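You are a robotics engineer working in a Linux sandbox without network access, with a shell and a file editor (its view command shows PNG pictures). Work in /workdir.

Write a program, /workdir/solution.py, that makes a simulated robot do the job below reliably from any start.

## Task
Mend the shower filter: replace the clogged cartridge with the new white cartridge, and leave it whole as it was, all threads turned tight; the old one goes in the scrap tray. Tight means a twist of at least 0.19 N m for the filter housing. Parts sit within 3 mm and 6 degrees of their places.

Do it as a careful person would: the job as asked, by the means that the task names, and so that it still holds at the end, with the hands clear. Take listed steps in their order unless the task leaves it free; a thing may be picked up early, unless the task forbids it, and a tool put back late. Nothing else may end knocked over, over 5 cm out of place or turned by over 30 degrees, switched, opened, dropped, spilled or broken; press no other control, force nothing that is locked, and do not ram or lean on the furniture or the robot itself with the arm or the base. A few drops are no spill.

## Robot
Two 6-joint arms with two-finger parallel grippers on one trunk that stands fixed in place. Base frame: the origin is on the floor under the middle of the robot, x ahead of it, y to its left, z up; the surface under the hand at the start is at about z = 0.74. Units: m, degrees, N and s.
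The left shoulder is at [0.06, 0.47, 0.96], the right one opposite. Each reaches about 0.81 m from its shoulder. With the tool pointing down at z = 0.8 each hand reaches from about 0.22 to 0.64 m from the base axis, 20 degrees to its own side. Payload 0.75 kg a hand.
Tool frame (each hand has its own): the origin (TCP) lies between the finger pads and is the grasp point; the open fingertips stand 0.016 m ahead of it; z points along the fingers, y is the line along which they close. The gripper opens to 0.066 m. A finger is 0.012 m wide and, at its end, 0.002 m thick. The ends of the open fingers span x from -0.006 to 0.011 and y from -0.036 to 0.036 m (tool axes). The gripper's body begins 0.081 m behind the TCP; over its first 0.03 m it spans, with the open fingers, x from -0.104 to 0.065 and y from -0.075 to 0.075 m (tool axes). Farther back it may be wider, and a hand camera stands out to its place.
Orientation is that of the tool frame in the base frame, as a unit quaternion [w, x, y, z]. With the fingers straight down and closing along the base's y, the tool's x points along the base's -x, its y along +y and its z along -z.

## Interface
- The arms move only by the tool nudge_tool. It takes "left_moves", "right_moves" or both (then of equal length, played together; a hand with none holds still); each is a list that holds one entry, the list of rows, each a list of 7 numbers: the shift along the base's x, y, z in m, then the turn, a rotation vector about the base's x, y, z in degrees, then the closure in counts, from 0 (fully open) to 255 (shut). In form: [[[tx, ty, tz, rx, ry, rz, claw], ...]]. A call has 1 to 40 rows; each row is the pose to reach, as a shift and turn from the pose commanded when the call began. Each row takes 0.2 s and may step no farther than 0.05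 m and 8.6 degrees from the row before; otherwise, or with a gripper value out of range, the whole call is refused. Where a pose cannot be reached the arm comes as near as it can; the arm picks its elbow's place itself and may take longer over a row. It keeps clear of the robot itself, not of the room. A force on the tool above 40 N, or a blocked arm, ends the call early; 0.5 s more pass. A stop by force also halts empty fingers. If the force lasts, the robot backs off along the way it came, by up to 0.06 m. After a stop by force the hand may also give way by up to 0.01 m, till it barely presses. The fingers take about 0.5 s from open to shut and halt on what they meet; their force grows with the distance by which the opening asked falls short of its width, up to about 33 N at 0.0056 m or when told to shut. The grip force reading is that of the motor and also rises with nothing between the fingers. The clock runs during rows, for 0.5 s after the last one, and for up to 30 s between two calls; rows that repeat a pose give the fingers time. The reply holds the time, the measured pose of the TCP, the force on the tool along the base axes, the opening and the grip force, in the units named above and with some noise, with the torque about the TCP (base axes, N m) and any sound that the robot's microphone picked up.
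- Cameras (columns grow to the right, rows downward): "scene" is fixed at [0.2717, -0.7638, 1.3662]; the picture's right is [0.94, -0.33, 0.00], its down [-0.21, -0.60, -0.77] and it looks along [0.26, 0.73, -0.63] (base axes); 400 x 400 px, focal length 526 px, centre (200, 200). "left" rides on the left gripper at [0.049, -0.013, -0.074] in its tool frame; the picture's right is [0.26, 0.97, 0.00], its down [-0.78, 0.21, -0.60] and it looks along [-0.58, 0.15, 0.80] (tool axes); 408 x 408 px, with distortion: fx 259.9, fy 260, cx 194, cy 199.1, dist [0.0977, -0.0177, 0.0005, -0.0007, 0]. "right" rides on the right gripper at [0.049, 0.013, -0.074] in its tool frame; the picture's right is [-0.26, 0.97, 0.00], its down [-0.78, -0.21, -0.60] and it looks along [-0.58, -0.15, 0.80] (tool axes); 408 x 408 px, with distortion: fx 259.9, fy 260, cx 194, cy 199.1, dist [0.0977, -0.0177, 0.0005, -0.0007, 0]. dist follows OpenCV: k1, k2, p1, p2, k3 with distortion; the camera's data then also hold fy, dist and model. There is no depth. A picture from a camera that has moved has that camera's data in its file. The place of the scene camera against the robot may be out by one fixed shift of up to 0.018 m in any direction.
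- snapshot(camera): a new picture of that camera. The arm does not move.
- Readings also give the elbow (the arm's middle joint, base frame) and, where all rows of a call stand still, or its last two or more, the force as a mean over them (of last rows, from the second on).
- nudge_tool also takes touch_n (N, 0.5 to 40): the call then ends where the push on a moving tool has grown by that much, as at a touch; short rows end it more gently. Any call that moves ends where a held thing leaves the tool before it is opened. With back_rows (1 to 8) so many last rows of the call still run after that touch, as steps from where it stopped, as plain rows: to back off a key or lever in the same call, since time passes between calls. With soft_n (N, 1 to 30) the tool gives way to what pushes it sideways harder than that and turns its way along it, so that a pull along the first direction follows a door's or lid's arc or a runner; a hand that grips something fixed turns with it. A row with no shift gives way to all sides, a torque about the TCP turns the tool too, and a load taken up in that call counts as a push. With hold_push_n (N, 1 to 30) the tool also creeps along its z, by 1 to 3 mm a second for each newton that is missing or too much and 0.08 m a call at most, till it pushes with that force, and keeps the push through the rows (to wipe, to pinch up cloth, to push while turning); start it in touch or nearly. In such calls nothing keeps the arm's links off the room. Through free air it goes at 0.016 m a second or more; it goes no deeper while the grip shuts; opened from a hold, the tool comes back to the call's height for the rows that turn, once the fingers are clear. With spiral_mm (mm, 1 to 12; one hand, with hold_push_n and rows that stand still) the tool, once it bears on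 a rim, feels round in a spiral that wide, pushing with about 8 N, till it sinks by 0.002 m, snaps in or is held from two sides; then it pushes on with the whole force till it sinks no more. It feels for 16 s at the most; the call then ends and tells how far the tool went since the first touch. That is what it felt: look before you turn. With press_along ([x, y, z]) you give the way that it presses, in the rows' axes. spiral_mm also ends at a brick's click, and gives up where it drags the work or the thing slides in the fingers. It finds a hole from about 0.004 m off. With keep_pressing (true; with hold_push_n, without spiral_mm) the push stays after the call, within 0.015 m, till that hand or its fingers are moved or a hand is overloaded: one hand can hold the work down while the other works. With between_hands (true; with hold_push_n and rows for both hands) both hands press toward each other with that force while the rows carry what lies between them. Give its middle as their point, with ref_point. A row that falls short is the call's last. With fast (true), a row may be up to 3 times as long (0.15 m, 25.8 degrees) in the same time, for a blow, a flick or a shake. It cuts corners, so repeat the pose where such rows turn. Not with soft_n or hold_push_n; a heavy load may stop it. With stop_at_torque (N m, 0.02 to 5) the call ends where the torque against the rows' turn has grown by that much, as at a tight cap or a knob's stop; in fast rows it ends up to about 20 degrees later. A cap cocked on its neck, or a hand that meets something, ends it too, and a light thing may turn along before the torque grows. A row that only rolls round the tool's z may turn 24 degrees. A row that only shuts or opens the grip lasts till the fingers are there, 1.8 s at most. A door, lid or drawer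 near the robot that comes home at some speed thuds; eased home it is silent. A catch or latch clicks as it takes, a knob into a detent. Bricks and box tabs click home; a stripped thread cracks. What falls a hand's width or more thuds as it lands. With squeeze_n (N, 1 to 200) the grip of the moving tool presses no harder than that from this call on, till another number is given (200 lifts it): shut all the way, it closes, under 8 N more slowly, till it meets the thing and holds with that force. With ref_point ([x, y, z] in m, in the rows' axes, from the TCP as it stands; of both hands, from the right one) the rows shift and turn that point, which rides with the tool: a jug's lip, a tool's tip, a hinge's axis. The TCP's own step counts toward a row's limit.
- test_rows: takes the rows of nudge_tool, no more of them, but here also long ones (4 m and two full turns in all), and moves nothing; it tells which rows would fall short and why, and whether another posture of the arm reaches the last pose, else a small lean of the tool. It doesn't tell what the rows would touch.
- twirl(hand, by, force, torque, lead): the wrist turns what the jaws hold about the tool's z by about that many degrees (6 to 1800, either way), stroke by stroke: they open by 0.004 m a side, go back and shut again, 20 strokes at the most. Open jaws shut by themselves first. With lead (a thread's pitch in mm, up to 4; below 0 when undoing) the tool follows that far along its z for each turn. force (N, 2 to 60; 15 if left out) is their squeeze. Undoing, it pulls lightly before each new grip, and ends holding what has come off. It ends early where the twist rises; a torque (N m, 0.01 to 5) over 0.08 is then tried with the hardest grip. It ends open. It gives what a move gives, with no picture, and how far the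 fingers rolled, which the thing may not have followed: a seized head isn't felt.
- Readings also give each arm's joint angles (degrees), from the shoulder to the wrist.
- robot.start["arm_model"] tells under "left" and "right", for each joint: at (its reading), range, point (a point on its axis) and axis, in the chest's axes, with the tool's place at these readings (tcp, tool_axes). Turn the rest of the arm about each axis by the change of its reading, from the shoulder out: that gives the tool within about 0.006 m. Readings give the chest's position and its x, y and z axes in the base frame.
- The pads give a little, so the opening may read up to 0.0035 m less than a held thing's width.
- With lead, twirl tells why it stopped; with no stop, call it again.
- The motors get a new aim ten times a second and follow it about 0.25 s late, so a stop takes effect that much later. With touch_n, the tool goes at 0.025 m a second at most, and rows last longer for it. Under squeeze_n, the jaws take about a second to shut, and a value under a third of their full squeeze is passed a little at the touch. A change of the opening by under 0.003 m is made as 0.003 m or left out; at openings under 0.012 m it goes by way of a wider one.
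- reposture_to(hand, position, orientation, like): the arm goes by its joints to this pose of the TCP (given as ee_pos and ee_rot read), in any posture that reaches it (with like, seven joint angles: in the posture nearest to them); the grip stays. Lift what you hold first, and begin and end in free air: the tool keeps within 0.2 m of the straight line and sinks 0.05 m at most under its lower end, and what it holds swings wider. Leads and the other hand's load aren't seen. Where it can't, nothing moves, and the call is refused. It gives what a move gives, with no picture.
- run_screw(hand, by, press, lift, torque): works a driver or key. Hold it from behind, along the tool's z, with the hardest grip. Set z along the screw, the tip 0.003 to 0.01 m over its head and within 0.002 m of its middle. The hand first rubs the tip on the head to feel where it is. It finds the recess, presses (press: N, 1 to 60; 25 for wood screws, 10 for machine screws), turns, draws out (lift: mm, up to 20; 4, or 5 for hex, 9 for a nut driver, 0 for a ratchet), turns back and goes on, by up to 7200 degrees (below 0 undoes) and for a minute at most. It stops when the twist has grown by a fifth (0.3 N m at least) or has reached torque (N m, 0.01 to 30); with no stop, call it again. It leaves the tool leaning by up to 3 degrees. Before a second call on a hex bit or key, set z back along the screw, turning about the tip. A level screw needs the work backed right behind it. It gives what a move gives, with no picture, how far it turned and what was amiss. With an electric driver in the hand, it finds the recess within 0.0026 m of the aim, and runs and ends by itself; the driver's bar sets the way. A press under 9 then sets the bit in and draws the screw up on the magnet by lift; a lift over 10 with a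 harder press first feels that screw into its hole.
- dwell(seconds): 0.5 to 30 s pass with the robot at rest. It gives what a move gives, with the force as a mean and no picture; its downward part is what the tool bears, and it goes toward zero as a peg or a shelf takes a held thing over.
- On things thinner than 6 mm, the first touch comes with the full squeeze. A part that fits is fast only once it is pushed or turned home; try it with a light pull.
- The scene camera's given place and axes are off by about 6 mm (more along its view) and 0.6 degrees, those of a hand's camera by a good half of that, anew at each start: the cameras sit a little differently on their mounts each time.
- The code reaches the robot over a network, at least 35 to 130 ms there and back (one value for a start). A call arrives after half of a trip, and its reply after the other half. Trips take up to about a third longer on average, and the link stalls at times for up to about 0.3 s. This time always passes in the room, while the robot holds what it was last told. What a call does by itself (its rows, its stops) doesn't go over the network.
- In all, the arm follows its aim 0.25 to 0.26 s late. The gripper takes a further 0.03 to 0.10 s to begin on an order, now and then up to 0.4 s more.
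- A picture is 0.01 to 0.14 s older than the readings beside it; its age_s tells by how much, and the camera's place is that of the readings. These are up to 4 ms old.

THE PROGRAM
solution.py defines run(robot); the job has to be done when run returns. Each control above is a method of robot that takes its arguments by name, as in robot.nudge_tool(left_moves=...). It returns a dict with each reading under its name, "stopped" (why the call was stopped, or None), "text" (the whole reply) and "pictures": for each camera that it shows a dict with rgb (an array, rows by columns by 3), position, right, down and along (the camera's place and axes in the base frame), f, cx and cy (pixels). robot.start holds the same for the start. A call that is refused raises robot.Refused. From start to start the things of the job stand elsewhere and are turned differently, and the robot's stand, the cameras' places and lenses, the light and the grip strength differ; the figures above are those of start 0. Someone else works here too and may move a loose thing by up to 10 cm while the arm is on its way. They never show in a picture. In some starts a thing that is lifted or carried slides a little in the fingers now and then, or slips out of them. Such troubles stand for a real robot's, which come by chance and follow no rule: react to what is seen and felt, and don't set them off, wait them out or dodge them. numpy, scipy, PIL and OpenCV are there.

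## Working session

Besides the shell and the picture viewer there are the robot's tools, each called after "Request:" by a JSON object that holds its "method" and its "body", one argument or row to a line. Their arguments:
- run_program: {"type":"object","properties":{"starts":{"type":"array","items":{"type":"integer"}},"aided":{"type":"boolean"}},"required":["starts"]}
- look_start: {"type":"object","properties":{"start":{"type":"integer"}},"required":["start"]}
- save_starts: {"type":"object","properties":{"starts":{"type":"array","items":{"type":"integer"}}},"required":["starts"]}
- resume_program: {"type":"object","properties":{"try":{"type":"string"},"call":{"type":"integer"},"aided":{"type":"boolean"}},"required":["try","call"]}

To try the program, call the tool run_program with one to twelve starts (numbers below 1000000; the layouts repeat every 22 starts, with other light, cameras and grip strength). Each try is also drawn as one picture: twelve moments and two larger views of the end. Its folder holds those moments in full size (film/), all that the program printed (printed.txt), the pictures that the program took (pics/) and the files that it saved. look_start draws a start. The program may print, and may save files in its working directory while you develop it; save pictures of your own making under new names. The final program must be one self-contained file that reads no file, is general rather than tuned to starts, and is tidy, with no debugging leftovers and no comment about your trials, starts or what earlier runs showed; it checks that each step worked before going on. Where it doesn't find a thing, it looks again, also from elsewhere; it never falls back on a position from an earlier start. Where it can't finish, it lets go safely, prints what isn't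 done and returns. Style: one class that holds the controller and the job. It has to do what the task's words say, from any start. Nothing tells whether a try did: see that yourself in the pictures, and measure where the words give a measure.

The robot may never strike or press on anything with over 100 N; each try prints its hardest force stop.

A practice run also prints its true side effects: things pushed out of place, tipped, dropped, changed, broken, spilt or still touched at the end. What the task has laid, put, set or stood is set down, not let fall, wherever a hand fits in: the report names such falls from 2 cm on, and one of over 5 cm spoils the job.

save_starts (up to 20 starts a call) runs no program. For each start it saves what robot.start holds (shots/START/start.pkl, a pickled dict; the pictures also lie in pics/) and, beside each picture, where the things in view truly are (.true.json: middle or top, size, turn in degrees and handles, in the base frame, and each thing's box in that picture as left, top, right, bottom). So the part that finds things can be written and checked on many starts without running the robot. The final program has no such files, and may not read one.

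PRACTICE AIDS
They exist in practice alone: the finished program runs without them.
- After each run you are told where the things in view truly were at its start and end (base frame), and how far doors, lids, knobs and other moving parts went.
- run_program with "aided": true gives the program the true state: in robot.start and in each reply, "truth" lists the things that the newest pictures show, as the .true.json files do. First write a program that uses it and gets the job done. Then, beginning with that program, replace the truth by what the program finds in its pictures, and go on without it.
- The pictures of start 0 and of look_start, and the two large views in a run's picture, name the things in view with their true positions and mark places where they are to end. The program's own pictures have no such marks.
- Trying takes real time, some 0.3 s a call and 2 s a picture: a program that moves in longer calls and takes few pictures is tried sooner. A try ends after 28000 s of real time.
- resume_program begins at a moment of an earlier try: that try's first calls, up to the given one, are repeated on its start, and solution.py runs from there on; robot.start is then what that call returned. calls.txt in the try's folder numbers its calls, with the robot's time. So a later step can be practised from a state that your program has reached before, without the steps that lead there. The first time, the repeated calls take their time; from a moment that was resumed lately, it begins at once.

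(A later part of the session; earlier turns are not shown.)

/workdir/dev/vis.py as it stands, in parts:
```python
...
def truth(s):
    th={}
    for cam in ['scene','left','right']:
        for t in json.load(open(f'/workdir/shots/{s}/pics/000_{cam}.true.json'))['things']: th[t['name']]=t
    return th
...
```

```bash
cd /workdir; ls runs; ls shots | head -40; cat solution.py; ls runs/017_start22 runs/015_start22; cat dev/vis.py; cat dev/mont.py
```

```text
002_start1
004_start0
005_start0
006_start15
006_start2
007_start15
008_start0
009_start0
010_start15
011_start1
011_start10
011_start11
011_start12
011_start17
011_start8
012_start22
012_start23
012_start24
012_start25
012_start26
012_start27
012_start28
012_start29
012_start30
012_start31
012_start32
013_start22
014_start22
015_start22
016_start22
017_start22
018_start22
0
1
10
11
12
13
14
15
16
17
18
19
2
20
21
3
4
5
6
7
8
9
import sys; sys.path.insert(0,'/workdir/dev')
from core import *
from harness import *
def run(robot):
    robot=Spy(robot); m=FilterMender(robot); h='right'
    try:
        m.home('left',[.33,.33,1.03]); m.home(h,[.56,-.40,.95]); m.move(h,yaw=10)
        q0=m.solve(h,*m.command[h],m.read_angles(h))
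        def go(d,tag,n=1):
            q=q0+np.array(d)*DEG; m.send(h,[q]*n); robot.pr(tag,np.array(d).round(2),'q',((m.read_angles(h)-q0)/DEG).round(2))
        for k in range(4):
            go([0,0,1.5,0,0,0],'A'); go([0,0,-1.5,0,0,0],'B')
        for k in range(12): go([0,0,-1.5+.25*k,0,0,0],'elbow')
        for k in range(10): go([0,0,1.25,0,.15*k,0],'wrist')
        for k in range(12): go([0,-.25*k,1.25,0,1.35,0],'shoulder')
        for k in range(2): go([0,-2.75,1.25,0,1.35,0],'wait',10)
    finally: robot.save()
runs/015_start22:
calls.txt
ck_bare.pkl
ck_parked.pkl
dbg.txt
film
film.png
log.pkl
notes.pkl
pics
printed.txt
solution.py

runs/017_start22:
calls.txt
dbg.txt
film
film.png
log.pkl
notes.pkl
printed.txt
solution.py
import numpy as np, cv2, pickle, json
from scipy.spatial.transform import Rotation as Rot
np.set_printoptions(precision=4,suppress=True,linewidth=200)
def quat(q): return Rot.from_quat([q[1],q[2],q[3],q[0]])
def camR(p):
    R=np.array([p['right'],p['down'],p['along']]).T; u,_,v=np.linalg.svd(R); return u@v
def KD(p): return np.array([[p['f'],0,p['cx']],[0,p.get('fy',p['f']),p['cy']],[0,0,1.]]), np.array(p.get('dist',np.zeros(5)),float)
def proj(p,X,R=None,c=None):
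    R=camR(p) if R is None else R; c=p['position'] if c is None else c
    Y=(np.atleast_2d(X)-c)@R; K,D=KD(p)
    return cv2.projectPoints(Y.astype(float),np.zeros(3),np.zeros(3),K,D)[0][:,0]
def circle(c,r,n=60):
    a=np.linspace(0,2*np.pi,n,endpoint=False); return np.array(c)+r*np.c_[np.cos(a),np.sin(a),0*a]
def draw(im,uv,k,col=(0,0,255)):
    cv2.polylines(im,[np.round(((uv+.5)*k-.5)*16).astype(np.int32)],True,col,1,cv2.LINE_AA,4)
def up(p,k): return cv2.resize(np.ascontiguousarray(p['rgb'][:,:,::-1]),None,fx=k,fy=k,interpolation=cv2.INTER_CUBIC)
def truth(s):
    th={}
    for cam in ['scene','left','right']:
        for t in json.load(open(f'/workdir/shots/{s}/pics/000_{cam}.true.json'))['things']: th[t['name']]=t
    return th
def start(s): return pickle.load(open(f'/workdir/shots/{s}/start.pkl','rb'))
import sys, cv2, numpy as np, os
# usage: mont.py out scale ncol files...
out,k,nc=sys.argv[1],float(sys.argv[2]),int(sys.argv[3])
ims=[]
for f in sys.argv[4:]:
    im=cv2.imread(f); im=cv2.resize(im,(int(408*k),int(408*k)),interpolation=cv2.INTER_CUBIC if k>1 else cv2.INTER_AREA)
    cv2.putText(im,os.path.basename(f)[:-4],(4,16),0,0.55,(0,255,255),1); ims.append(im)
while len(ims)%nc: ims.append(np.zeros_like(ims[0]))
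cv2.imwrite(out,np.vstack([np.hstack(ims[i:i+nc]) for i in range(0,len(ims),nc)]))
```

View /workdir/start0/pics/000_scene.png

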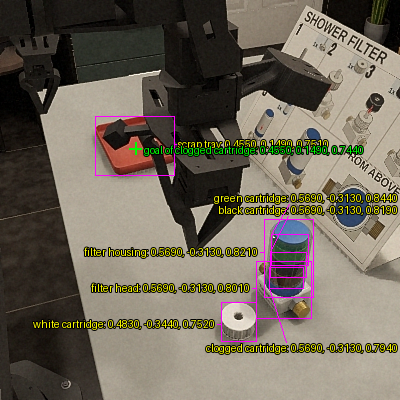

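```bash
cd /workdir/runs; cat 014_start22/solution.py; echo -----; cat 015_start22/solution.py; echo ------; cat 016_start22/solution.py; echo -----; cat 017_start22/solution.py
```

```text
import sys; sys.path.insert(0,'/workdir/dev')
from core import *
from harness import *
def run(robot):
    robot,m,x=resume(FilterMender,robot,'013_start22','grip'); h='right'; c=x['c']; az=17; K=('head','housing')
    try:
        for k in range(6):
            m.aim[h][:3]=m.pose(h)[0]
            m.push=22 if k==0 else 10; m.hold(h,3); show(m,h,'press',*K)
            for y in ([-120,-100,-80,0,70,140] if k==0 else [-50,50,140]):
                if k==0 and y==0: m.push=10
                m.move(h,yaw=az+y,free=False); show(m,h,'turn',*K)
            m.relax(h); show(m,h,'slack',*K); snap(m,h,'slack')
            robot.ck(m,f's{k}',c=c)
            m.grip(h,OPEN); show(m,h,'open',*K); m.move(h,m.aim[h][:3]+UP*.06,speed=.06); m.hold(h); vs=[snap(m,h,'disc')]
            m.move(h,yaw=az); m.hold(h); vs.append(snap(m,h,'disc'))
            m.move(h,yaw=az-140); m.settle(h); vs.append(snap(m,h,'disc'))
            c,q=m.fit_rim(vs,np.r_[m.aim[h][:2],c[2]+.001],.0238,.005,.002); robot.pr('disc',c,q)
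            m.move(h,c+UP*.03); m.settle(h); m.move(h,c-UP*.028,speed=.05); m.settle(h); m.grip(h,SHUT); show(m,h,'shut',*K)
        robot.ck(m,'end',c=c)
    finally: robot.save()
-----
import sys; sys.path.insert(0,'/workdir/dev')
from core import *
from harness import *
def run(robot):
    robot,m,x=resume(FilterMender,robot,'014_start22','end'); h='right'; c=x['c']; az=17; K=('head','housing')
    def looks(c,tag,up=.05,ys=(-50,50)):
        vs=[]
        for y in ys:
            m.move(h,c+UP*up,az+y); m.hold(h); vs.append(snap(m,h,tag))
        return vs
    def setdown(z,*K):
        p=m.aim[h][:3].copy(); p[2]=z+.015; m.move(h,p); m.settle(h,.001); p[2]=z-.005; m.move(h,p,speed=.02); show(m,h,'down',*K); m.relax(h); m.grip(h,OPEN); show(m,h,'open',*K)
    try:
        m.aim[h][:3]=m.pose(h)[0]; m.push=8; m.hold(h,2); m.move(h,yaw=az,free=False); m.relax(h); p=m.aim[h][:3].copy(); snap(m,h,'lift0')
        for dz in (.012,.04,.07,.10):
            m.move(h,p+UP*dz,speed=.03); show(m,h,'lift','head','housing','green'); snap(m,h,'lift')
        m.move(h,[.47,-.20,p[2]+.10]); snap(m,h,'carry'); setdown(p[2]-.035,'housing')
        m.move(h,m.aim[h][:3]+UP*.07,speed=.06); snap(m,h,'parked')
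        robot.ck(m,'parked',c=c)
        spots={'green':[.40,-.42],'black':[.47,-.43],'clogged':[.38,-.30]}
        for i,n in enumerate(spots):
            t=np.r_[c[:2],.859-.025*i]
            m.move(h,np.r_[c[:2],.91]); vs=looks(t,n+'_rod',.90-t[2]); t,q=m.fit_rim(vs,t,.0238,.004,.002); robot.pr(n,t,q,m.dr)
            m.move(h,np.r_[t[:2],.89],az); m.settle(h); m.move(h,t-UP*.002,speed=.05); m.settle(h); snap(m,h,n+'_around'); m.grip(h,SHUT); show(m,h,'shut','head',n); m.relax(h); snap(m,h,n+'_gripped')
            p=m.aim[h][:3].copy(); p[2]=.905; m.move(h,p,speed=.03); show(m,h,'up','head',n); snap(m,h,n+'_held')
            m.move(h,np.r_[spots[n],.905]); snap(m,h,n+'_held'); setdown(.765,n); m.move(h,m.aim[h][:3]+UP*.05,speed=.06); snap(m,h,n+'_table'); m.move(h,np.r_[spots[n],.905]); snap(m,h,n+'_table')
        looks(np.r_[c[:2],.865],'rod',.04,(-60,0,60))
        robot.ck(m,'bare',c=c)
    finally: robot.save()
------
import sys; sys.path.insert(0,'/workdir/dev')
from core import *
from harness import *
def run(robot):
    robot,m,x=resume(FilterMender,robot,'015_start22','bare'); h='right'; c=x['c']; az=17; K=('head','housing')
    def looks(c,tag,up=.05,ys=(-50,50)):
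        vs=[]
        for y in ys:
            m.move(h,c+UP*up,az+y); m.hold(h); vs.append(snap(m,h,tag))
        return vs
    def truth(n):
        t=robot.truth[n]; return np.r_[t['centre'][:2],t['foot_top_z'][1]]+[-.0025,0,.002]
    try:
        vs=[v for v in pickle.load(open('/workdir/runs/015_start22/notes.pkl','rb')) if v['tag']=='rod']
        for v in vs: v['soft']=cv2.GaussianBlur(v['rgb'].astype(np.float32),(0,0),.7)
        rod,q=m.fit_rim(vs,np.r_[c[:2],.863],.0055,.0025,.002,.001); robot.pr('rod',rod,q,m.dr)
        for i,(n,yaw) in enumerate([('white',-150),('black',az),('green',-60)]):
            t=truth(n+' cartridge'); m.move(h,np.r_[t[:2],.905]); vs=looks(t,n+'_table',.88-t[2],(yaw-az+60,yaw-az)); t,q=m.fit_rim(vs,t,.0238,.004,.002); robot.pr(n,t,q,m.dr)
            m.move(h,t+UP*.03); m.settle(h); snap(m,h,n+'_table'); m.move(h,t-UP*.002,speed=.05); m.settle(h); m.grip(h,SHUT); show(m,h,'shut','head',n); m.relax(h)
            m.move(h,np.r_[t[:2],.91]); m.move(h,np.r_[rod[:2],.91],az); m.move(h,np.r_[rod[:2],.895],speed=.05); m.settle(h); v=snap(m,h,n+'_held')
            p=m.pose(h)[0]; t,q=m.fit_rim([v],p+UP*.002,.0238,.004,.003); robot.pr('inhand',(t-p)*1000,q); off=t-p
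            m.move(h,np.r_[rod[:2],.865+.025+.004]-off); m.settle(h); show(m,h,'over','head',n); snap(m,h,n+'_over')
            m.move(h,np.r_[rod[:2],.865+.025-.015]-off,speed=.015); show(m,h,'in','head',n)
            m.move(h,np.r_[rod[:2],.809+.025*i+.008]-off,speed=.03); show(m,h,'mid','head',n)
            m.move(h,np.r_[rod[:2],.809+.025*i-.004]-off,speed=.02); show(m,h,'down','head',n); m.relax(h); m.grip(h,OPEN); m.move(h,np.r_[m.aim[h][:2],.90],speed=.06); show(m,h,'up','head',n); snap(m,h,n+'_rod')
        robot.ck(m,'stack',c=c,rod=rod)
        vs=looks(np.r_[rod[:2],.859],'green_rod'); g,q=m.fit_rim(vs,np.r_[rod[:2],.859],.0238,.004,.002); robot.pr('green',g,q)
        t=truth('filter housing'); vs=looks(t,'parked',.06); t,q=m.fit_rim(vs,t,.0238,.004,.002); robot.pr('disc',t,q)
        m.move(h,t+UP*.03,az+140); m.settle(h); m.move(h,t-UP*.028,speed=.05); m.settle(h); m.grip(h,SHUT); m.relax(h); show(m,h,'shut',*K)
        m.move(h,np.r_[t[:2],.955]); m.move(h,np.r_[g[:2],.955]); m.settle(h); v=snap(m,h,'housing_held'); p=m.pose(h)[0]; t,q=m.fit_rim([v],p+UP*.028,.0238,.004,.003); off=t-p; robot.pr('inhand',off*1000,q)
        m.move(h,np.r_[g[:2],.865+.103+.003]-off); m.settle(h); show(m,h,'over',*K)
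        for z in (.94,.90,.887,.876):
            m.move(h,np.r_[g[:2],z]-off,speed=.025); show(m,h,'in',*K); snap(m,h,'lower')
        m.relax(h); robot.ck(m,'on',c=c,rod=rod)
        for k in range(4):
            m.aim[h][:3]=m.pose(h)[0]; m.push=12; m.hold(h,3); show(m,h,'press',*K)
            for y in [70,0,-70,-140]:
                ok=m.move(h,yaw=az+y,free=False,stop_at_torque=.15); show(m,h,'turn',*K)
                if not ok: break
            if not ok: robot.ck(m,'seat',c=c); break
            m.relax(h); robot.ck(m,f't{k}',c=c)
            m.grip(h,OPEN); m.move(h,m.aim[h][:3]+UP*.06,speed=.06); m.hold(h); vs=[snap(m,h,'disc')]
            m.move(h,yaw=az+140); m.settle(h); vs.append(snap(m,h,'disc'))
            c,q=m.fit_rim(vs,np.r_[m.aim[h][:2],.878],.0238,.005,.002); robot.pr('disc',c,q)
            m.move(h,c+UP*.03); m.settle(h); m.move(h,c-UP*.028,speed=.05); m.settle(h); m.grip(h,SHUT); show(m,h,'shut',*K)
    finally: robot.save()
-----
import sys; sys.path.insert(0,'/workdir/dev')
from core import *
from harness import *
def run(robot):
    robot,m,x=resume(FilterMender,robot,'016_start22','seat'); h='right'; K=('head','housing')
    try:
        m.aim[h][3]=91; m.relax(h)
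        for push,n in ((15,8),(22,6),(28,6)):
            m.push=push; m.hold(h,3); show(m,h,'press',*K)
            for k in range(n):
                m.move(h,yaw=m.aim[h][3]-5,free=False); show(m,h,'turn',*K)
        for k in range(12):
            m.move(h,yaw=m.aim[h][3]+6,free=False); show(m,h,'undo',*K)
    finally: robot.save()
```

```bash
cd /workdir/dev; python -c "
from vis import *
import json
for s in range(22):
    th=truth(s)
    f=lambda n,k='centre': np.array(th[n][k])[:2].round(3) if n in th else None
    print(s,'head',f('filter head'),round(th['filter head']['yaw']) if 'filter head' in th else None,'white',f('white cartridge'),'tray',f('scrap tray'), [n for n in th if n not in ('filter head','white cartridge','scrap tray','filter housing','green cartridge','black cartridge','clogged cartridge')])
print(json.dumps(truth(0),indent=0)[:2500].replace('\n',' '))
"; cat ../runs/014_start22/printed.txt | tail -20
```

```text
0 head [ 0.569 -0.313] -81 white [ 0.483 -0.344] tray [0.455 0.149] ['scrap']
1 head [ 0.542 -0.334] -88 white [ 0.65 -0.29] tray [0.523 0.235] ['scrap']
2 head [ 0.537 -0.212] -81 white [ 0.409 -0.337] tray [0.44  0.152] ['scrap', 'leaflet']
3 head [ 0.479 -0.065] -144 white [ 0.429 -0.27 ] tray [0.442 0.216] ['scrap', 'leaflet']
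4 head [ 0.436 -0.195] -95 white [ 0.454 -0.314] tray [0.484 0.211] ['scrap']
5 head [ 0.505 -0.288] -87 white [ 0.369 -0.389] tray [0.379 0.098] ['scrap', 'leaflet']
6 head [ 0.521 -0.274] -68 white [ 0.426 -0.28 ] tray [0.463 0.157] ['scrap', 'leaflet']
7 head [ 0.508 -0.284] -95 white [ 0.415 -0.37 ] tray [0.422 0.06 ] ['scrap']
8 head [ 0.377 -0.223] -47 white [ 0.355 -0.388] tray [0.382 0.056] ['scrap', 'leaflet']
9 head [ 0.498 -0.203] -110 white [ 0.417 -0.311] tray [0.392 0.138] ['scrap']
10 head [ 0.542 -0.157] -150 white [ 0.454 -0.357] tray [0.374 0.09 ] ['scrap', 'leaflet']
11 head [ 0.521 -0.104] -52 white [ 0.484 -0.285] tray None ['scrap']
12 head [ 0.487 -0.096] -134 white [ 0.467 -0.346] tray [0.467 0.209] ['scrap']
13 head [ 0.415 -0.182] -78 white [ 0.445 -0.412] tray [0.384 0.032] ['scrap']
14 head [ 0.481 -0.097] -55 white [ 0.478 -0.368] tray [0.41  0.099] ['scrap', 'leaflet']
15 head [ 0.542 -0.193] -59 white [ 0.494 -0.317] tray [0.405 0.109] ['scrap', 'leaflet']
16 head [ 0.455 -0.182] -66 white [ 0.463 -0.426] tray [0.534 0.123] ['scrap']
17 head [ 0.42  -0.141] -119 white [ 0.435 -0.428] tray [0.391 0.115] ['scrap', 'leaflet']
18 head [ 0.455 -0.123] -133 white [ 0.454 -0.281] tray [0.513 0.172] ['scrap']
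19 head [ 0.554 -0.175] -89 white [ 0.505 -0.337] tray [0.535 0.216] ['scrap']
20 head [ 0.509 -0.202] -112 white [ 0.534 -0.346] tray [0.562 0.151] ['scrap']
21 head [ 0.521 -0.131] -117 white [ 0.458 -0.361] tray [0.478 0.089] ['scrap', 'leaflet']
{ "filter head": { "name": "filter head", "centre": [ 0.569, -0.313, 0.801 ], "size": [ 0.103, 0.06, 0.123 ], "yaw": -81.0, "tilt": 0, "foot_top_z": [ 0.74, 0.863 ], "box": [ 266, 140, 303, 185 ] }, "white cartridge": { "name": "white cartridge", "centre": [ 0.483, -0.344, 0.752 ], "size": [ 0.047, 0.047, 0.025 ], "yaw": -78.0, "tilt": 0, "foot_top_z": [ 0.74, 0.765 ], "box": [ 255, 89, 297, 131 ] }, "black cartridge": { "name": "black cartridge", "centre": [ 0.569, -0.313, 0.819 ], "size": [ 0.047, 0.047, 0.025 ], "yaw": -81.0, "tilt": 0, "foot_top_z": [ 0.807, 0.832 ], "box": [ 295, 163, 318, 191 ] }, "green cartridge": { "name": "green cartridge", "centre": [ 0.569, -0.313, 0.844 ], "size": [ 0.047, 0.047, 0.025 ], "yaw": -81.0, "tilt": 0, "foot_top_z": [ 0.832, 0.857 ], "box": [ 301, 173, 328, 211 ] }, "filter housing": { "name": "filter housing", "centre": [ 0.569, -0.313, 0.821 ], "size": [ 0.058, 0.058, 0.102 ], "yaw": -81.0, "tilt": 0, "foot_top_z": [ 0.77, 0.873 ], "box": [ 284, 147, 345, 222 ] }, "clogged cartridge": { "name": "clogged cartridge", "centre": [ 0.569, -0.313, 0.794 ], "size": [ 0.047, 0.047, 0.025 ], "yaw": -81.0, "tilt": 0, "foot_top_z": [ 0.782, 0.807 ], "box": [ 290, 154, 311, 181 ] }, "scrap": { "name": "scrap", "top": [ 0.455, 0.149, 0.744 ], "size": [ 0.164, 0.124 ], "yaw": -86.0 }, "scrap tray": { "name": "scrap tray", "centre": [ 0.455, 0.149, 0.751 ], "size": [ 0.17, 0.13, 0.022 ], "yaw": -86.0, "tilt": 0, "foot_top_z": [ 0.74, 0.762 ] } }
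```

```bash
cd /workdir/dev; python -c "
from vis import *
for s in range(22):
    th=truth(s)
    print(s,[(n.split()[0],th[n]['foot_top_z'][0]) for n in ('clogged cartridge','black cartridge','green cartridge','white cartridge') if n in th], th.get('leaflet'))
"; cat ../runs/016_start22/dbg.txt | tail -60; cat ../runs/017_start22/dbg.txt | tail -40
```

```text
0 [('clogged', 0.782), ('black', 0.807), ('green', 0.832), ('white', 0.74)] None
1 [('clogged', 0.782), ('black', 0.807), ('green', 0.832), ('white', 0.74)] None
2 [('clogged', 0.782), ('black', 0.807), ('green', 0.832), ('white', 0.74)] {'name': 'leaflet', 'centre': [0.738, -0.106, 0.873], 'size': [0.42, 0.193, 0.265], 'yaw': -86.0, 'tilt': 0, 'foot_top_z': [0.74, 1.005], 'box': [284, 194, 416, 407]}
3 [('clogged', 0.782), ('black', 0.807), ('green', 0.832), ('white', 0.74)] {'name': 'leaflet', 'centre': [0.708, -0.109, 0.873], 'size': [0.42, 0.193, 0.265], 'yaw': -83.0, 'tilt': 0, 'foot_top_z': [0.74, 1.005], 'box': [184, 199, 417, 423]}
4 [('clogged', 0.782), ('black', 0.807), ('green', 0.832), ('white', 0.74)] None
5 [('clogged', 0.782), ('black', 0.807), ('green', 0.832), ('white', 0.74)] {'name': 'leaflet', 'centre': [0.671, -0.147, 0.873], 'size': [0.42, 0.193, 0.265], 'yaw': -88.0, 'tilt': 0, 'foot_top_z': [0.74, 1.005], 'box': [255, 171, 415, 386]}
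6 [('clogged', 0.782), ('black', 0.807), ('green', 0.832), ('white', 0.74)] {'name': 'leaflet', 'centre': [0.709, -0.029, 0.873], 'size': [0.42, 0.193, 0.265], 'yaw': -91.0, 'tilt': 0, 'foot_top_z': [0.74, 1.005], 'box': [305, 251, 412, 422]}
7 [('clogged', 0.782), ('black', 0.807), ('green', 0.832), ('white', 0.74)] None
8 [('clogged', 0.782), ('black', 0.807), ('green', 0.832), ('white', 0.74)] {'name': 'leaflet', 'centre': [0.611, -0.193, 0.873], 'size': [0.42, 0.193, 0.265], 'yaw': -89.0, 'tilt': 0, 'foot_top_z': [0.74, 1.005], 'box': [183, 159, 404, 389]}
9 [('clogged', 0.782), ('black', 0.807), ('green', 0.832), ('white', 0.74)] None
10 [('clogged', 0.782), ('black', 0.807), ('green', 0.832), ('white', 0.74)] {'name': 'leaflet', 'centre': [0.771, -0.17, 0.873], 'size': [0.42, 0.193, 0.265], 'yaw': -75.0, 'tilt': 0, 'foot_top_z': [0.74, 1.005], 'box': [188, 221, 417, 423]}
11 [('clogged', 0.782), ('black', 0.807), ('green', 0.832), ('white', 0.74)] None
12 [('clogged', 0.782), ('black', 0.807), ('green', 0.832), ('white', 0.74)] None
13 [('clogged', 0.782), ('black', 0.807), ('green', 0.832), ('white', 0.74)] None
14 [('clogged', 0.782), ('black', 0.807), ('green', 0.832), ('white', 0.74)] {'name': 'leaflet', 'centre': [0.719, -0.175, 0.873], 'size': [0.42, 0.193, 0.265], 'yaw': -102.0, 'tilt': 0, 'foot_top_z': [0.74, 1.005], 'box': [153, 215, 417, 423]}
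15 [('clogged', 0.782), ('black', 0.807), ('green', 0.832), ('white', 0.74)] {'name': 'leaflet', 'centre': [0.742, -0.093, 0.873], 'size': [0.42, 0.193, 0.265], 'yaw': -86.0, 'tilt': 0, 'foot_top_z': [0.74, 1.005], 'box': [246, 187, 415, 381]}
16 [('clogged', 0.782), ('black', 0.807), ('green', 0.832), ('white', 0.74)] None
17 [('clogged', 0.782), ('black', 0.807), ('green', 0.832), ('white', 0.74)] {'name': 'leaflet', 'centre': [0.709, -0.204, 0.873], 'size': [0.42, 0.193, 0.265], 'yaw': -90.0, 'tilt': 0, 'foot_top_z': [0.74, 1.005], 'box': [165, 166, 416, 405]}
18 [('clogged', 0.782), ('black', 0.807), ('green', 0.832), ('white', 0.74)] None
19 [('clogged', 0.782), ('black', 0.807), ('green', 0.832), ('white', 0.74)] None
20 [('clogged', 0.782), ('black', 0.807), ('green', 0.832), ('white', 0.74)] None
21 [('clogged', 0.782), ('black', 0.807), ('green', 0.832), ('white', 0.74)] {'name': 'leaflet', 'centre': [0.707, -0.142, 0.873], 'size': [0.42, 0.193, 0.265], 'yaw': -89.0, 'tilt': 0, 'foot_top_z': [0.74, 1.005], 'box': [175, 192, 397, 412]}
441 over r aim [ 563.5 -312.   893.1] 17 err [-0.3  0.2  0.5] [-0.   0.1 -0.1] F [-0.1, -0.4, -1.2] Tz 0.04 w 0.0474 head [ 565 -312  801] y-74 t0 | white [ 565 -311  880] y89 t0
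443 in r aim [ 563.5 -312.   874.1] 17 err [0.9 0.2 1.8] [ 0.1 -0.3 -0.1] F [1.0, 0.3, 3.2] Tz 0.0 w 0.0474 head [ 565 -312  801] y-74 t0 | white [ 566 -311  863] y89 t0
444 mid r aim [ 563.5 -312.   816.1] 17 err [ 1.1  0.3 -0. ] [ 0.1 -0.4 -0.2] F [1.5, 1.1, 2.2] Tz 0.0 w 0.0474 head [ 565 -312  801] y-74 t0 | white [ 566 -311  803] y89 t0
445 down r aim [ 563.5 -312.   804.1] 17 err [0.4 0.  3.5] [0.  0.  0.1] F [-4.5, -1.9, 9.2] Tz -0.02 w 0.0474 head [ 565 -312  801] y-74 t0 | white [ 565 -312  795] y90 t0
449 up r aim [ 564.1 -311.8  900. ] 17 err [-0.6  0.7 -8.8] [-0.3  0.8  0.1] F [1.2, 0.2, -4.4] Tz -0.02 w 0.066 head [ 565 -312  801] y-74 t0 | white [ 565 -312  794] y90 t0
457 black [ 0.4733 -0.429   0.7682] 0.7430555555555556 7.176304584163139e-05
464 shut r aim [ 473.3 -429.   766.2] 17 err [-0.   0.1 -0.3] [-0.1 -0.1 -0.2] F [1.0, 0.2, 5.6] Tz -0.04 w 0.046 head [ 565 -312  801] y-74 t0 | black [ 475 -429  753] y-74 t0
476 inhand [ 1.2202  0.4833 -0.968 ] 0.6944444444444444
483 over r aim [ 561.7 -312.6  895. ] 17 err [-2.   0.3 -4.8] [-0.2  0.4 -0.1] F [-3.5, -1.4, -1.2] Tz -0.02 w 0.046 head [ 565 -312  801] y-74 t0 | black [ 562 -312  877] y-74 t0
485 in r aim [ 561.7 -312.6  876. ] 17 err [-0.5 -0.1 -0.6] [-0.   0.2 -0.1] F [1.7, 0.8, 2.8] Tz 0.02 w 0.046 head [ 564 -312  802] y-74 t0 | black [ 563 -312  862] y-74 t0
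486 mid r aim [ 561.7 -312.6  843. ] 17 err [-0.1  0.1  1.2] [ 0.   0.  -0.1] F [2.1, 1.7, 2.9] Tz 0.02 w 0.046 head [ 565 -312  802] y-74 t0 | black [ 564 -312  831] y-74 t0
487 down r aim [ 561.7 -312.6  831. ] 17 err [0.5 0.  1.9] [ 0.1 -0.3 -0.1] F [4.4, 2.4, 10.8] Tz -0.05 w 0.046 head [ 565 -312  801] y-74 t0 | black [ 564 -312  819] y-74 t0
491 up r aim [ 562.2 -312.6  900. ] 17 err [-1.2 -0.  -9.6] [-0.1  0.7 -0.1] F [0.3, 0.7, -4.6] Tz -0.05 w 0.066 head [ 565 -312  801] y-74 t0 | black [ 564 -312  819] y-74 t0
499 green [ 0.4017 -0.4197  0.7683] 0.9236111111111112 2.1314454017990907e-05
508 shut r aim [ 401.7 -419.7  766.3] -60 err [-0.3  0.2 -0.4] [-0.1  0.1  0.4] F [-1.5, -1.0, -0.5] Tz 0.06 w 0.0476 head [ 565 -312  801] y-74 t0 | green [ 404 -420  753] y-73 t0
520 inhand [1.8909 0.6594 0.1288] 0.5694444444444444
527 over r aim [ 561.  -312.8  893.9] 17 err [-1.4 -0.1 -0.3] [-0.   0.4  0.2] F [2.7, 0.9, 1.0] Tz 0.02 w 0.0476 head [ 565 -312  801] y-74 t0 | green [ 563 -312  880] y3 t0
529 in r aim [ 561.  -312.8  874.9] 17 err [-0.2 -0.2 -1.8] [-0.1  0.2  0.1] F [2.8, 0.2, 1.8] Tz 0.02 w 0.0476 head [ 565 -312  801] y-74 t0 | green [ 564 -312  860] y3 t0
530 mid r aim [ 561.  -312.8  866.9] 17 err [ 0.1 -0.2 -2.3] [-0.1  0.2  0.1] F [2.9, 0.5, 2.0] Tz -0.01 w 0.0476 head [ 565 -312  801] y-74 t0 | green [ 564 -312  851] y3 t0
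531 down r aim [ 561.  -312.8  854.9] 17 err [ 0.4 -0.   2.5] [-0.1 -0.   0.1] F [5.2, 0.8, 13.1] Tz -0.02 w 0.0476 head [ 565 -312  801] y-74 t0 | green [ 564 -312  844] y3 t0
535 up r aim [ 561.5 -312.8  900. ] 17 err [-2.8 -0.7 -9.3] [-0.3  0.8  0.1] F [1.4, 0.4, -4.7] Tz 0.03 w 0.066 head [ 565 -312  801] y-74 t0 | green [ 564 -312  844] y3 t0
536 CHECKPOINT stack
542 green [ 0.5614 -0.3124  0.8595] 0.625
548 disc [ 0.4701 -0.1985  0.845 ] 0.4652777777777778
557 shut r aim [ 469.4 -198.2  817.5] 157 err [0.1 0.1 0.1] [0.  0.3 0.1] F [-1.7, -0.8, 0.7] Tz 0.0 w 0.0578 head [ 565 -312  801] y-74 t0 | housing [ 473 -198  792] y-62 t0
566 inhand [ 0.3281  0.3546 25.7306] 0.6527777777777778
571 over r aim [ 561.1 -312.8  945.3] 157 err [ 0.4 -0.1  0.3] [ 0.2 -0.2 -0. ] F [-0.5, 0.1, -1.8] Tz 0.04 w 0.0578 head [ 565 -312  801] y-74 t0 | housing [ 565 -313  919] y-63 t0
572 in r aim [ 561.1 -312.8  914.3] 157 err [-0.1 -0.7  0.3] [-0.1  0.4 -0. ] F [1.2, 1.4, 2.8] Tz 0.02 w 0.0578 head [ 565 -312  801] y-74 t0 | housing [ 564 -313  888] y-63 t0
574 in r aim [ 561.1 -312.8  874.3] 157 err [-0.2 -0.8 -1.6] [-0.1  0.4  0. ] F [1.2, -0.1, 2.4] Tz 0.0 w 0.0578 head [ 565 -312  801] y-74 t0 | housing [ 564 -313  847] y-63 t0
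576 in r aim [ 561.1 -312.8  861.3] 157 err [-0.8 -0.9 -2.7] [-0.1  0.  -0.1] F [1.6, 0.5, 2.5] Tz 0.04 w 0.0578 head [ 565 -312  801] y-74 t0 | housing [ 564 -314  832] y-62 t0
578 in r aim [ 561.1 -312.8  850.3] 157 err [0.2 0.1 1.8] [ 0.1 -0.4  0. ] F [-1.7, -1.0, 7.9] Tz 0.02 w 0.0578 head [ 565 -312  801] y-74 t0 | housing [ 565 -313  826] y-63 t0
581 CHECKPOINT on
582 press r aim [ 561.3 -312.7  852.1] 157 err [ 0.1  0.  -0.2] [ 0.1 -0.3  0. ] F [0.7, -0.2, 15.6] Tz 0.01 w 0.0576 head [ 565 -312  801] y-74 t0 | housing [ 565 -312  826] y-63 t0
583 turn r aim [ 561.3 -312.7  852.1] 87 err [ 0.8  0.4 -0.3] [ 0.  -0.5  0.2] F [-0.5, -0.9, 15.9] Tz 0.03 w 0.0576 head [ 564 -313  802] y-74 t0 | housing [ 564 -313  826] y-133 t0
584 turn r aim [ 561.3 -312.7  852.1] 17 err [ 1.5 -0.3 -1. ] [-0.2 -0.6  0.5] F [8.0, 0.8, 15.6] Tz 0.05 w 0.0576 head [ 564 -313  801] y-74 t0 | housing [ 564 -313  826] y158 t0
585 turn r aim [ 561.3 -312.7  852.1] -53 err [ 1.1 -1.5 -1.6] [-0.2 -0.5  0.2] F [9.6, 1.4, 17.3] Tz 0.08 w 0.0576 head [ 564 -313  801] y-74 t0 | housing [ 564 -313  825] y87 t0
586 turn r aim [ 561.3 -312.7  852.1] -123 err [ 0.1 -1.6 -2.4] [ 0.1 -0.   0.6] F [1.4, -1.1, 14.7] Tz 0.05 w 0.0576 head [ 564 -313  801] y-74 t0 | housing [ 564 -313  825] y17 t0
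588 CHECKPOINT t0
599 disc [ 0.5613 -0.3125  0.8782] 0.6944444444444444
614 shut r aim [ 561.3 -312.5  850.2] 157 err [-0.8  0.1  1.4] [0.  0.  0.3] F [4.2, 0.9, 0.3] Tz 0.02 w 0.0576 head [ 564 -313  802] y-74 t0 | housing [ 564 -312  825] y17 t0
615 press r aim [ 560.5 -312.4  851.6] 157 err [-0.4 -0.5 -0.5] [0.3 0.1 0.2] F [4.8, 1.2, 8.6] Tz 0.02 w 0.0576 head [ 564 -313  801] y-74 t0 | housing [ 564 -313  825] y17 t0
616 turn r aim [ 560.5 -312.4  851.6] 87 err [ 0.1 -0.2 -0.9] [-0.  -0.1  0.4] F [4.2, 1.6, 6.6] Tz 0.06 w 0.0576 head [ 563 -313  801] y-75 t0 | housing [ 563 -313  824] y-52 t0
617 turn r aim [ 560.5 -312.4  851.6] 17 err [-0.7 -4.1 -1.3] [-0.3  0.4  0.2] F [0.4, -0.9, 7.8] Tz 0.06 w 0.0576 head [ 561 -317  802] y-81 t0 | housing [ 561 -316  824] y-122 t0
618 turn r aim [ 560.5 -312.4  851.6] -53 err [-1.1 -4.6 -1.5] [-0.4  0.6 -0. ] F [-4.6, -2.4, 8.2] Tz 0.03 w 0.0576 head [ 560 -315  802] y-82 t1 | housing [ 560 -315  824] y168 t1
619 turn r aim [ 560.5 -312.4  851.6] -123 err [-2.4 -4.6 -2. ] [-0.4  1.   0.3] F [2.9, 0.2, 9.9] Tz 0.11 w 0.0576 head [ 560 -315  802] y-83 t1 | housing [ 561 -315  824] y98 t1
621 CHECKPOINT t1
632 disc [ 0.5571 -0.3147  0.8769] 0.4375
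647 shut r aim [ 557.1 -314.7  848.9] 157 err [ 0.4 -1.  -0.3] [-0.2  0.1  0. ] F [3.8, 0.7, 0.5] Tz 0.0 w 0.058 head [ 560 -315  801] y-83 t0 | housing [ 560 -315  823] y98 t0
648 press r aim [ 557.5 -315.7  848.6] 157 err [-0.  -0.2 -0.3] [-0.1 -0.1  0. ] F [9.7, 3.7, 12.8] Tz 0.01 w 0.058 head [ 560 -315  801] y-83 t0 | housing [ 560 -315  823] y98 t0
649 turn r aim [ 557.5 -315.7  848.6] 87 err [-0.1 -0.4 -0.7] [-0.3 -0.3  0.4] F [3.1, 0.8, 9.0] Tz 0.07 w 0.058 head [ 560 -315  802] y-83 t0 | housing [ 559 -315  823] y29 t0
650 turn r aim [ 557.5 -315.7  848.6] 17 err [-1.9 -1.8 -1.1] [-0.4  0.4  0. ] F [3.6, 1.5, 9.1] Tz 0.09 w 0.058 head [ 558 -317  802] y-87 t0 | housing [ 558 -317  823] y-42 t0
651 turn r aim [ 557.5 -315.7  848.6] -53 err [-2.4 -1.  -1.6] [-0.4  0.4 -0.1] F [-0.6, -0.5, 8.7] Tz -0.03 w 0.058 head [ 557 -316  802] y-89 t0 | housing [ 557 -316  822] y-112 t0
652 turn r aim [ 557.5 -315.7  848.6] -123 err [-2.9 -1.  -2.2] [-0.3  0.6  0.6] F [2.6, -0.6, 8.6] Tz 0.05 w 0.058 head [ 557 -316  801] y-89 t0 | housing [ 557 -316  822] y179 t0
654 CHECKPOINT t2
667 disc [ 0.554  -0.3157  0.8757] 0.5416666666666666
680 shut r aim [ 554.  -315.7  847.7] 157 err [-2.1 -0.5 -1.5] [-0.   0.3 -0.1] F [1.0, 0.4, -0.2] Tz -0.04 w 0.0572 head [ 556 -316  802] y-89 t0 | housing [ 556 -316  822] y179 t0
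681 press r aim [ 551.9 -316.2  846.2] 157 err [-0.4 -0.2 -0.3] [ 0.   0.  -0.2] F [10.6, 4.0, 9.8] Tz -0.05 w 0.0572 head [ 556 -317  802] y-89 t0 | housing [ 556 -317  822] y179 t0
682    >> nudge_tool ['stopped in row 13 (right hand): the torque grew by the amount asked; the commanded pose is now the measured one']
682 turn r aim [ 551.9 -316.2  846.2] 87 err [-1.4 -1.1 -0.7] [-0.2  0.1  4.1] F [-5.5, -0.9, -0.3] Tz -0.14 w 0.0572 head [ 553 -319  801] y-95 t0 | housing [ 553 -319  821] y113 t0
682 CHECKPOINT seat
685 press r aim [ 550.7 -317.4  845.8] 91 err [-0.2 -0.6 -0.3] [-0.1 -0.   1.2] F [9.1, 2.3, 7.2] Tz 0.03 w 0.0572 head [ 553 -320  801] y-93 t0 | housing [ 553 -320  821] y114 t0
686 turn r aim [ 550.7 -317.4  845.8] 86 err [-0.7 -0.5 -0.3] [-0.3  0.1  3.2] F [9.3, 2.7, 6.3] Tz 0.25 w 0.0572 head [ 552 -320  801] y-94 t0 | housing [ 552 -320  821] y111 t0
687 turn r aim [ 550.7 -317.4  845.8] 81 err [-1.  -0.9 -0.4] [-0.5  0.1  3.2] F [1.7, 0.9, 4.3] Tz 0.24 w 0.0572 head [ 552 -320  801] y-95 t0 | housing [ 552 -320  821] y106 t0
688 turn r aim [ 550.7 -317.4  845.8] 76 err [-1.1 -1.5 -0.5] [-0.5  0.1  3.8] F [8.0, 1.9, 6.2] Tz 0.34 w 0.0572 head [ 551 -320  801] y-97 t0 | housing [ 551 -320  821] y102 t0
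689 turn r aim [ 550.7 -317.4  845.8] 71 err [-1.5 -1.6 -0.5] [-0.6  0.2  3.4] F [0.2, -0.8, 3.6] Tz 0.29 w 0.0572 head [ 551 -321  801] y-100 t0 | housing [ 551 -321  821] y96 t0
690 turn r aim [ 550.7 -317.4  845.8] 66 err [-2.9  1.6 -0.7] [-0.7  0.4  2.8] F [-1.7, -1.3, 1.6] Tz 0.16 w 0.0572 head [ 549 -318  802] y-105 t0 | housing [ 549 -318  821] y91 t0
691 turn r aim [ 550.7 -317.4  845.8] 61 err [-4.1  1.7 -0.3] [-0.9  0.6  2.4] F [-6.9, -2.9, 0.8] Tz 0.08 w 0.0572 head [ 548 -317  802] y-111 t0 | housing [ 548 -317  821] y85 t0
692 turn r aim [ 550.7 -317.4  845.8] 56 err [-3.8  1.2 -0.5] [-0.8  0.6  3.8] F [2.2, 0.6, 4.7] Tz 0.34 w 0.0572 head [ 548 -318  801] y-114 t0 | housing [ 548 -318  821] y82 t0
693 turn r aim [ 550.7 -317.4  845.8] 51 err [-5.2  1.5 -0.6] [-1.1  0.8  3.3] F [-1.1, 0.3, 4.0] Tz 0.29 w 0.0572 head [ 546 -318  802] y-120 t0 | housing [ 546 -318  821] y76 t0
694 press r aim [ 550.7 -317.4  845.8] 51 err [-5.1  1.4 -0.8] [-1.1  0.8  3.1] F [4.8, 1.1, 13.3] Tz 0.22 w 0.0572 head [ 546 -318  801] y-120 t0 | housing [ 546 -318  821] y76 t0
695 turn r aim [ 550.7 -317.4  845.8] 46 err [-5.6  1.2 -0.8] [-1.1  0.8  4.2] F [-1.7, -0.2, 11.9] Tz 0.34 w 0.0572 head [ 546 -318  801] y-121 t0 | housing [ 546 -318  821] y72 t0
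696 turn r aim [ 550.7 -317.4  845.8] 41 err [-6.4  0.6 -1. ] [-1.3  1.1  4.8] F [-2.0, -0.9, 13.0] Tz 0.48 w 0.0572 head [ 545 -318  801] y-123 t0 | housing [ 545 -318  821] y68 t0
697 turn r aim [ 550.7 -317.4  845.8] 36 err [-6.5  0.7 -1. ] [-1.5  1.4  4.9] F [-5.7, -2.3, 11.6] Tz 0.48 w 0.0572 head [ 544 -318  801] y-128 t0 | housing [ 544 -318  821] y63 t0
698 turn r aim [ 550.7 -317.4  845.8] 31 err [-6.8  2.4 -1.2] [-1.6  1.4  5.2] F [2.7, 0.0, 13.9] Tz 0.54 w 0.0572 head [ 544 -316  801] y-132 t0 | housing [ 544 -316  821] y59 t0
699 turn r aim [ 550.7 -317.4  845.8] 26 err [-7.9  2.8 -1.2] [-1.6  1.6  4.4] F [-2.3, -1.2, 11.1] Tz 0.42 w 0.0572 head [ 542 -316  801] y-138 t0 | housing [ 542 -316  821] y53 t0
700 turn r aim [ 550.7 -317.4  845.8] 21 err [-8.8  3.7 -1.4] [-1.7  1.8  4.2] F [-11.2, -3.0, 11.7] Tz 0.33 w 0.0572 head [ 541 -315  802] y-143 t0 | housing [ 541 -315  821] y48 t0
701 press r aim [ 550.7 -317.4  845.8] 21 err [-8.8  3.7 -1.5] [-1.6  1.8  3.8] F [-6.8, -1.5, 17.1] Tz 0.28 w 0.0572 head [ 541 -315  801] y-144 t0 | housing [ 541 -315  821] y47 t0
702 turn r aim [ 550.7 -317.4  845.8] 16 err [-9.3  4.1 -1.5] [-1.8  2.1  5.7] F [-5.5, -0.4, 17.4] Tz 0.53 w 0.0572 head [ 540 -314  801] y-146 t0 | housing [ 540 -314  821] y44 t0
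703 turn r aim [ 550.7 -317.4  845.8] 11 err [-9.8  5.6 -1.8] [-1.8  2.1  5.8] F [-4.9, -0.8, 18.3] Tz 0.51 w 0.0572 head [ 540 -312  801] y-151 t0 | housing [ 540 -312  821] y40 t0
704 turn r aim [ 550.7 -317.4  845.8] 6 err [-10.4   7.   -1.9] [-1.9  2.2  6.4] F [-12.5, -3.7, 19.5] Tz 0.62 w 0.0572 head [ 539 -311  802] y-155 t0 | housing [ 539 -311  821] y35 t0
705 turn r aim [ 550.7 -317.4  845.8] 1 err [-11.3   8.8  -1.7] [-1.9  2.5  6.2] F [-11.4, -1.8, 17.6] Tz 0.59 w 0.0572 head [ 538 -309  802] y-161 t0 | housing [ 538 -308  822] y30 t0
706 turn r aim [ 550.7 -317.4  845.8] -4 err [-12.2  10.5  -1.6] [-1.8  2.8  6.4] F [-7.5, 0.3, 20.1] Tz 0.61 w 0.0572 head [ 537 -307  802] y-165 t1 | housing [ 537 -306  822] y25 t1
707 turn r aim [ 550.7 -317.4  845.8] -9 err [-13.   12.5  -1.5] [-1.7  2.8  6.5] F [-11.9, -0.6, 19.5] Tz 0.64 w 0.0572 head [ 536 -305  802] y-170 t1 | housing [ 536 -304  822] y21 t1
708 undo r aim [ 550.7 -317.4  845.8] -3 err [-12.5  12.2  -1.5] [-1.7  2.6  1. ] F [-3.0, 3.4, 20.7] Tz -0.19 w 0.0572 head [ 536 -305  802] y-170 t1 | housing [ 536 -305  822] y21 t1
709 undo r aim [ 550.7 -317.4  845.8] 3 err [-10.6   9.8  -2.1] [-1.6  2.3  0.5] F [-6.9, 0.4, 17.1] Tz -0.29 w 0.0572 head [ 539 -307  801] y-165 t0 | housing [ 539 -307  821] y26 t0
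710 undo r aim [ 550.7 -317.4  845.8] 9 err [-10.4   9.3  -2.1] [-1.6  2.3 -0.3] F [-5.5, 2.1, 17.5] Tz -0.41 w 0.0572 head [ 539 -308  802] y-163 t0 | housing [ 539 -308  821] y31 t0
711 undo r aim [ 550.7 -317.4  845.8] 15 err [-10.3   8.8  -2.2] [-1.7  2.2 -0.1] F [-5.1, 1.3, 19.0] Tz -0.36 w 0.0572 head [ 539 -309  802] y-162 t0 | housing [ 539 -309  821] y37 t0
712 undo r aim [ 550.7 -317.4  845.8] 21 err [-10.6   8.5  -2.3] [-1.5  1.9  0.3] F [-0.7, 3.5, 19.4] Tz -0.32 w 0.0572 head [ 539 -309  801] y-161 t0 | housing [ 539 -309  821] y44 t0
713 undo r aim [ 550.7 -317.4  845.8] 27 err [-10.5   8.3  -2.3] [-1.6  2.   0.7] F [-8.4, -0.3, 18.2] Tz -0.22 w 0.0572 head [ 539 -310  802] y-160 t0 | housing [ 539 -310  821] y50 t0
714 undo r aim [ 550.7 -317.4  845.8] 33 err [-10.5   7.8  -2.3] [-1.7  2.   1.1] F [-2.3, 2.2, 18.1] Tz -0.12 w 0.0572 head [ 539 -311  802] y-159 t0 | housing [ 539 -311  822] y56 t0
715 undo r aim [ 550.7 -317.4  845.8] 39 err [-10.7   7.8  -2.4] [-1.5  1.8  2. ] F [-3.5, 1.7, 18.4] Tz -0.09 w 0.0572 head [ 539 -311  802] y-159 t0 | housing [ 539 -311  822] y63 t0
716 undo r aim [ 550.7 -317.4  845.8] 45 err [-10.6   7.9  -2.4] [-1.4  1.8  1.8] F [-6.6, 0.3, 17.3] Tz -0.07 w 0.0572 head [ 539 -311  802] y-159 t0 | housing [ 539 -311  822] y69 t0
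717 undo r aim [ 550.7 -317.4  845.8] 51 err [-10.4   8.3  -2.4] [-1.4  1.7  1.7] F [-5.2, 2.2, 16.2] Tz -0.15 w 0.0572 head [ 540 -311  802] y-160 t0 | housing [ 540 -311  822] y75 t0
718 undo r aim [ 550.7 -317.4  845.8] 57 err [-10.2   8.5  -2.3] [-1.2  1.6  1.8] F [-3.2, 2.4, 17.9] Tz -0.05 w 0.0572 head [ 540 -311  802] y-160 t1 | housing [ 540 -311  822] y81 t1
719 undo r aim [ 550.7 -317.4  845.8] 63 err [-10.2   8.9  -2.5] [-1.1  1.4  1.8] F [-6.5, 0.6, 18.1] Tz -0.1 w 0.0572 head [ 541 -310  802] y-161 t1 | housing [ 541 -310  822] y87 t1
```

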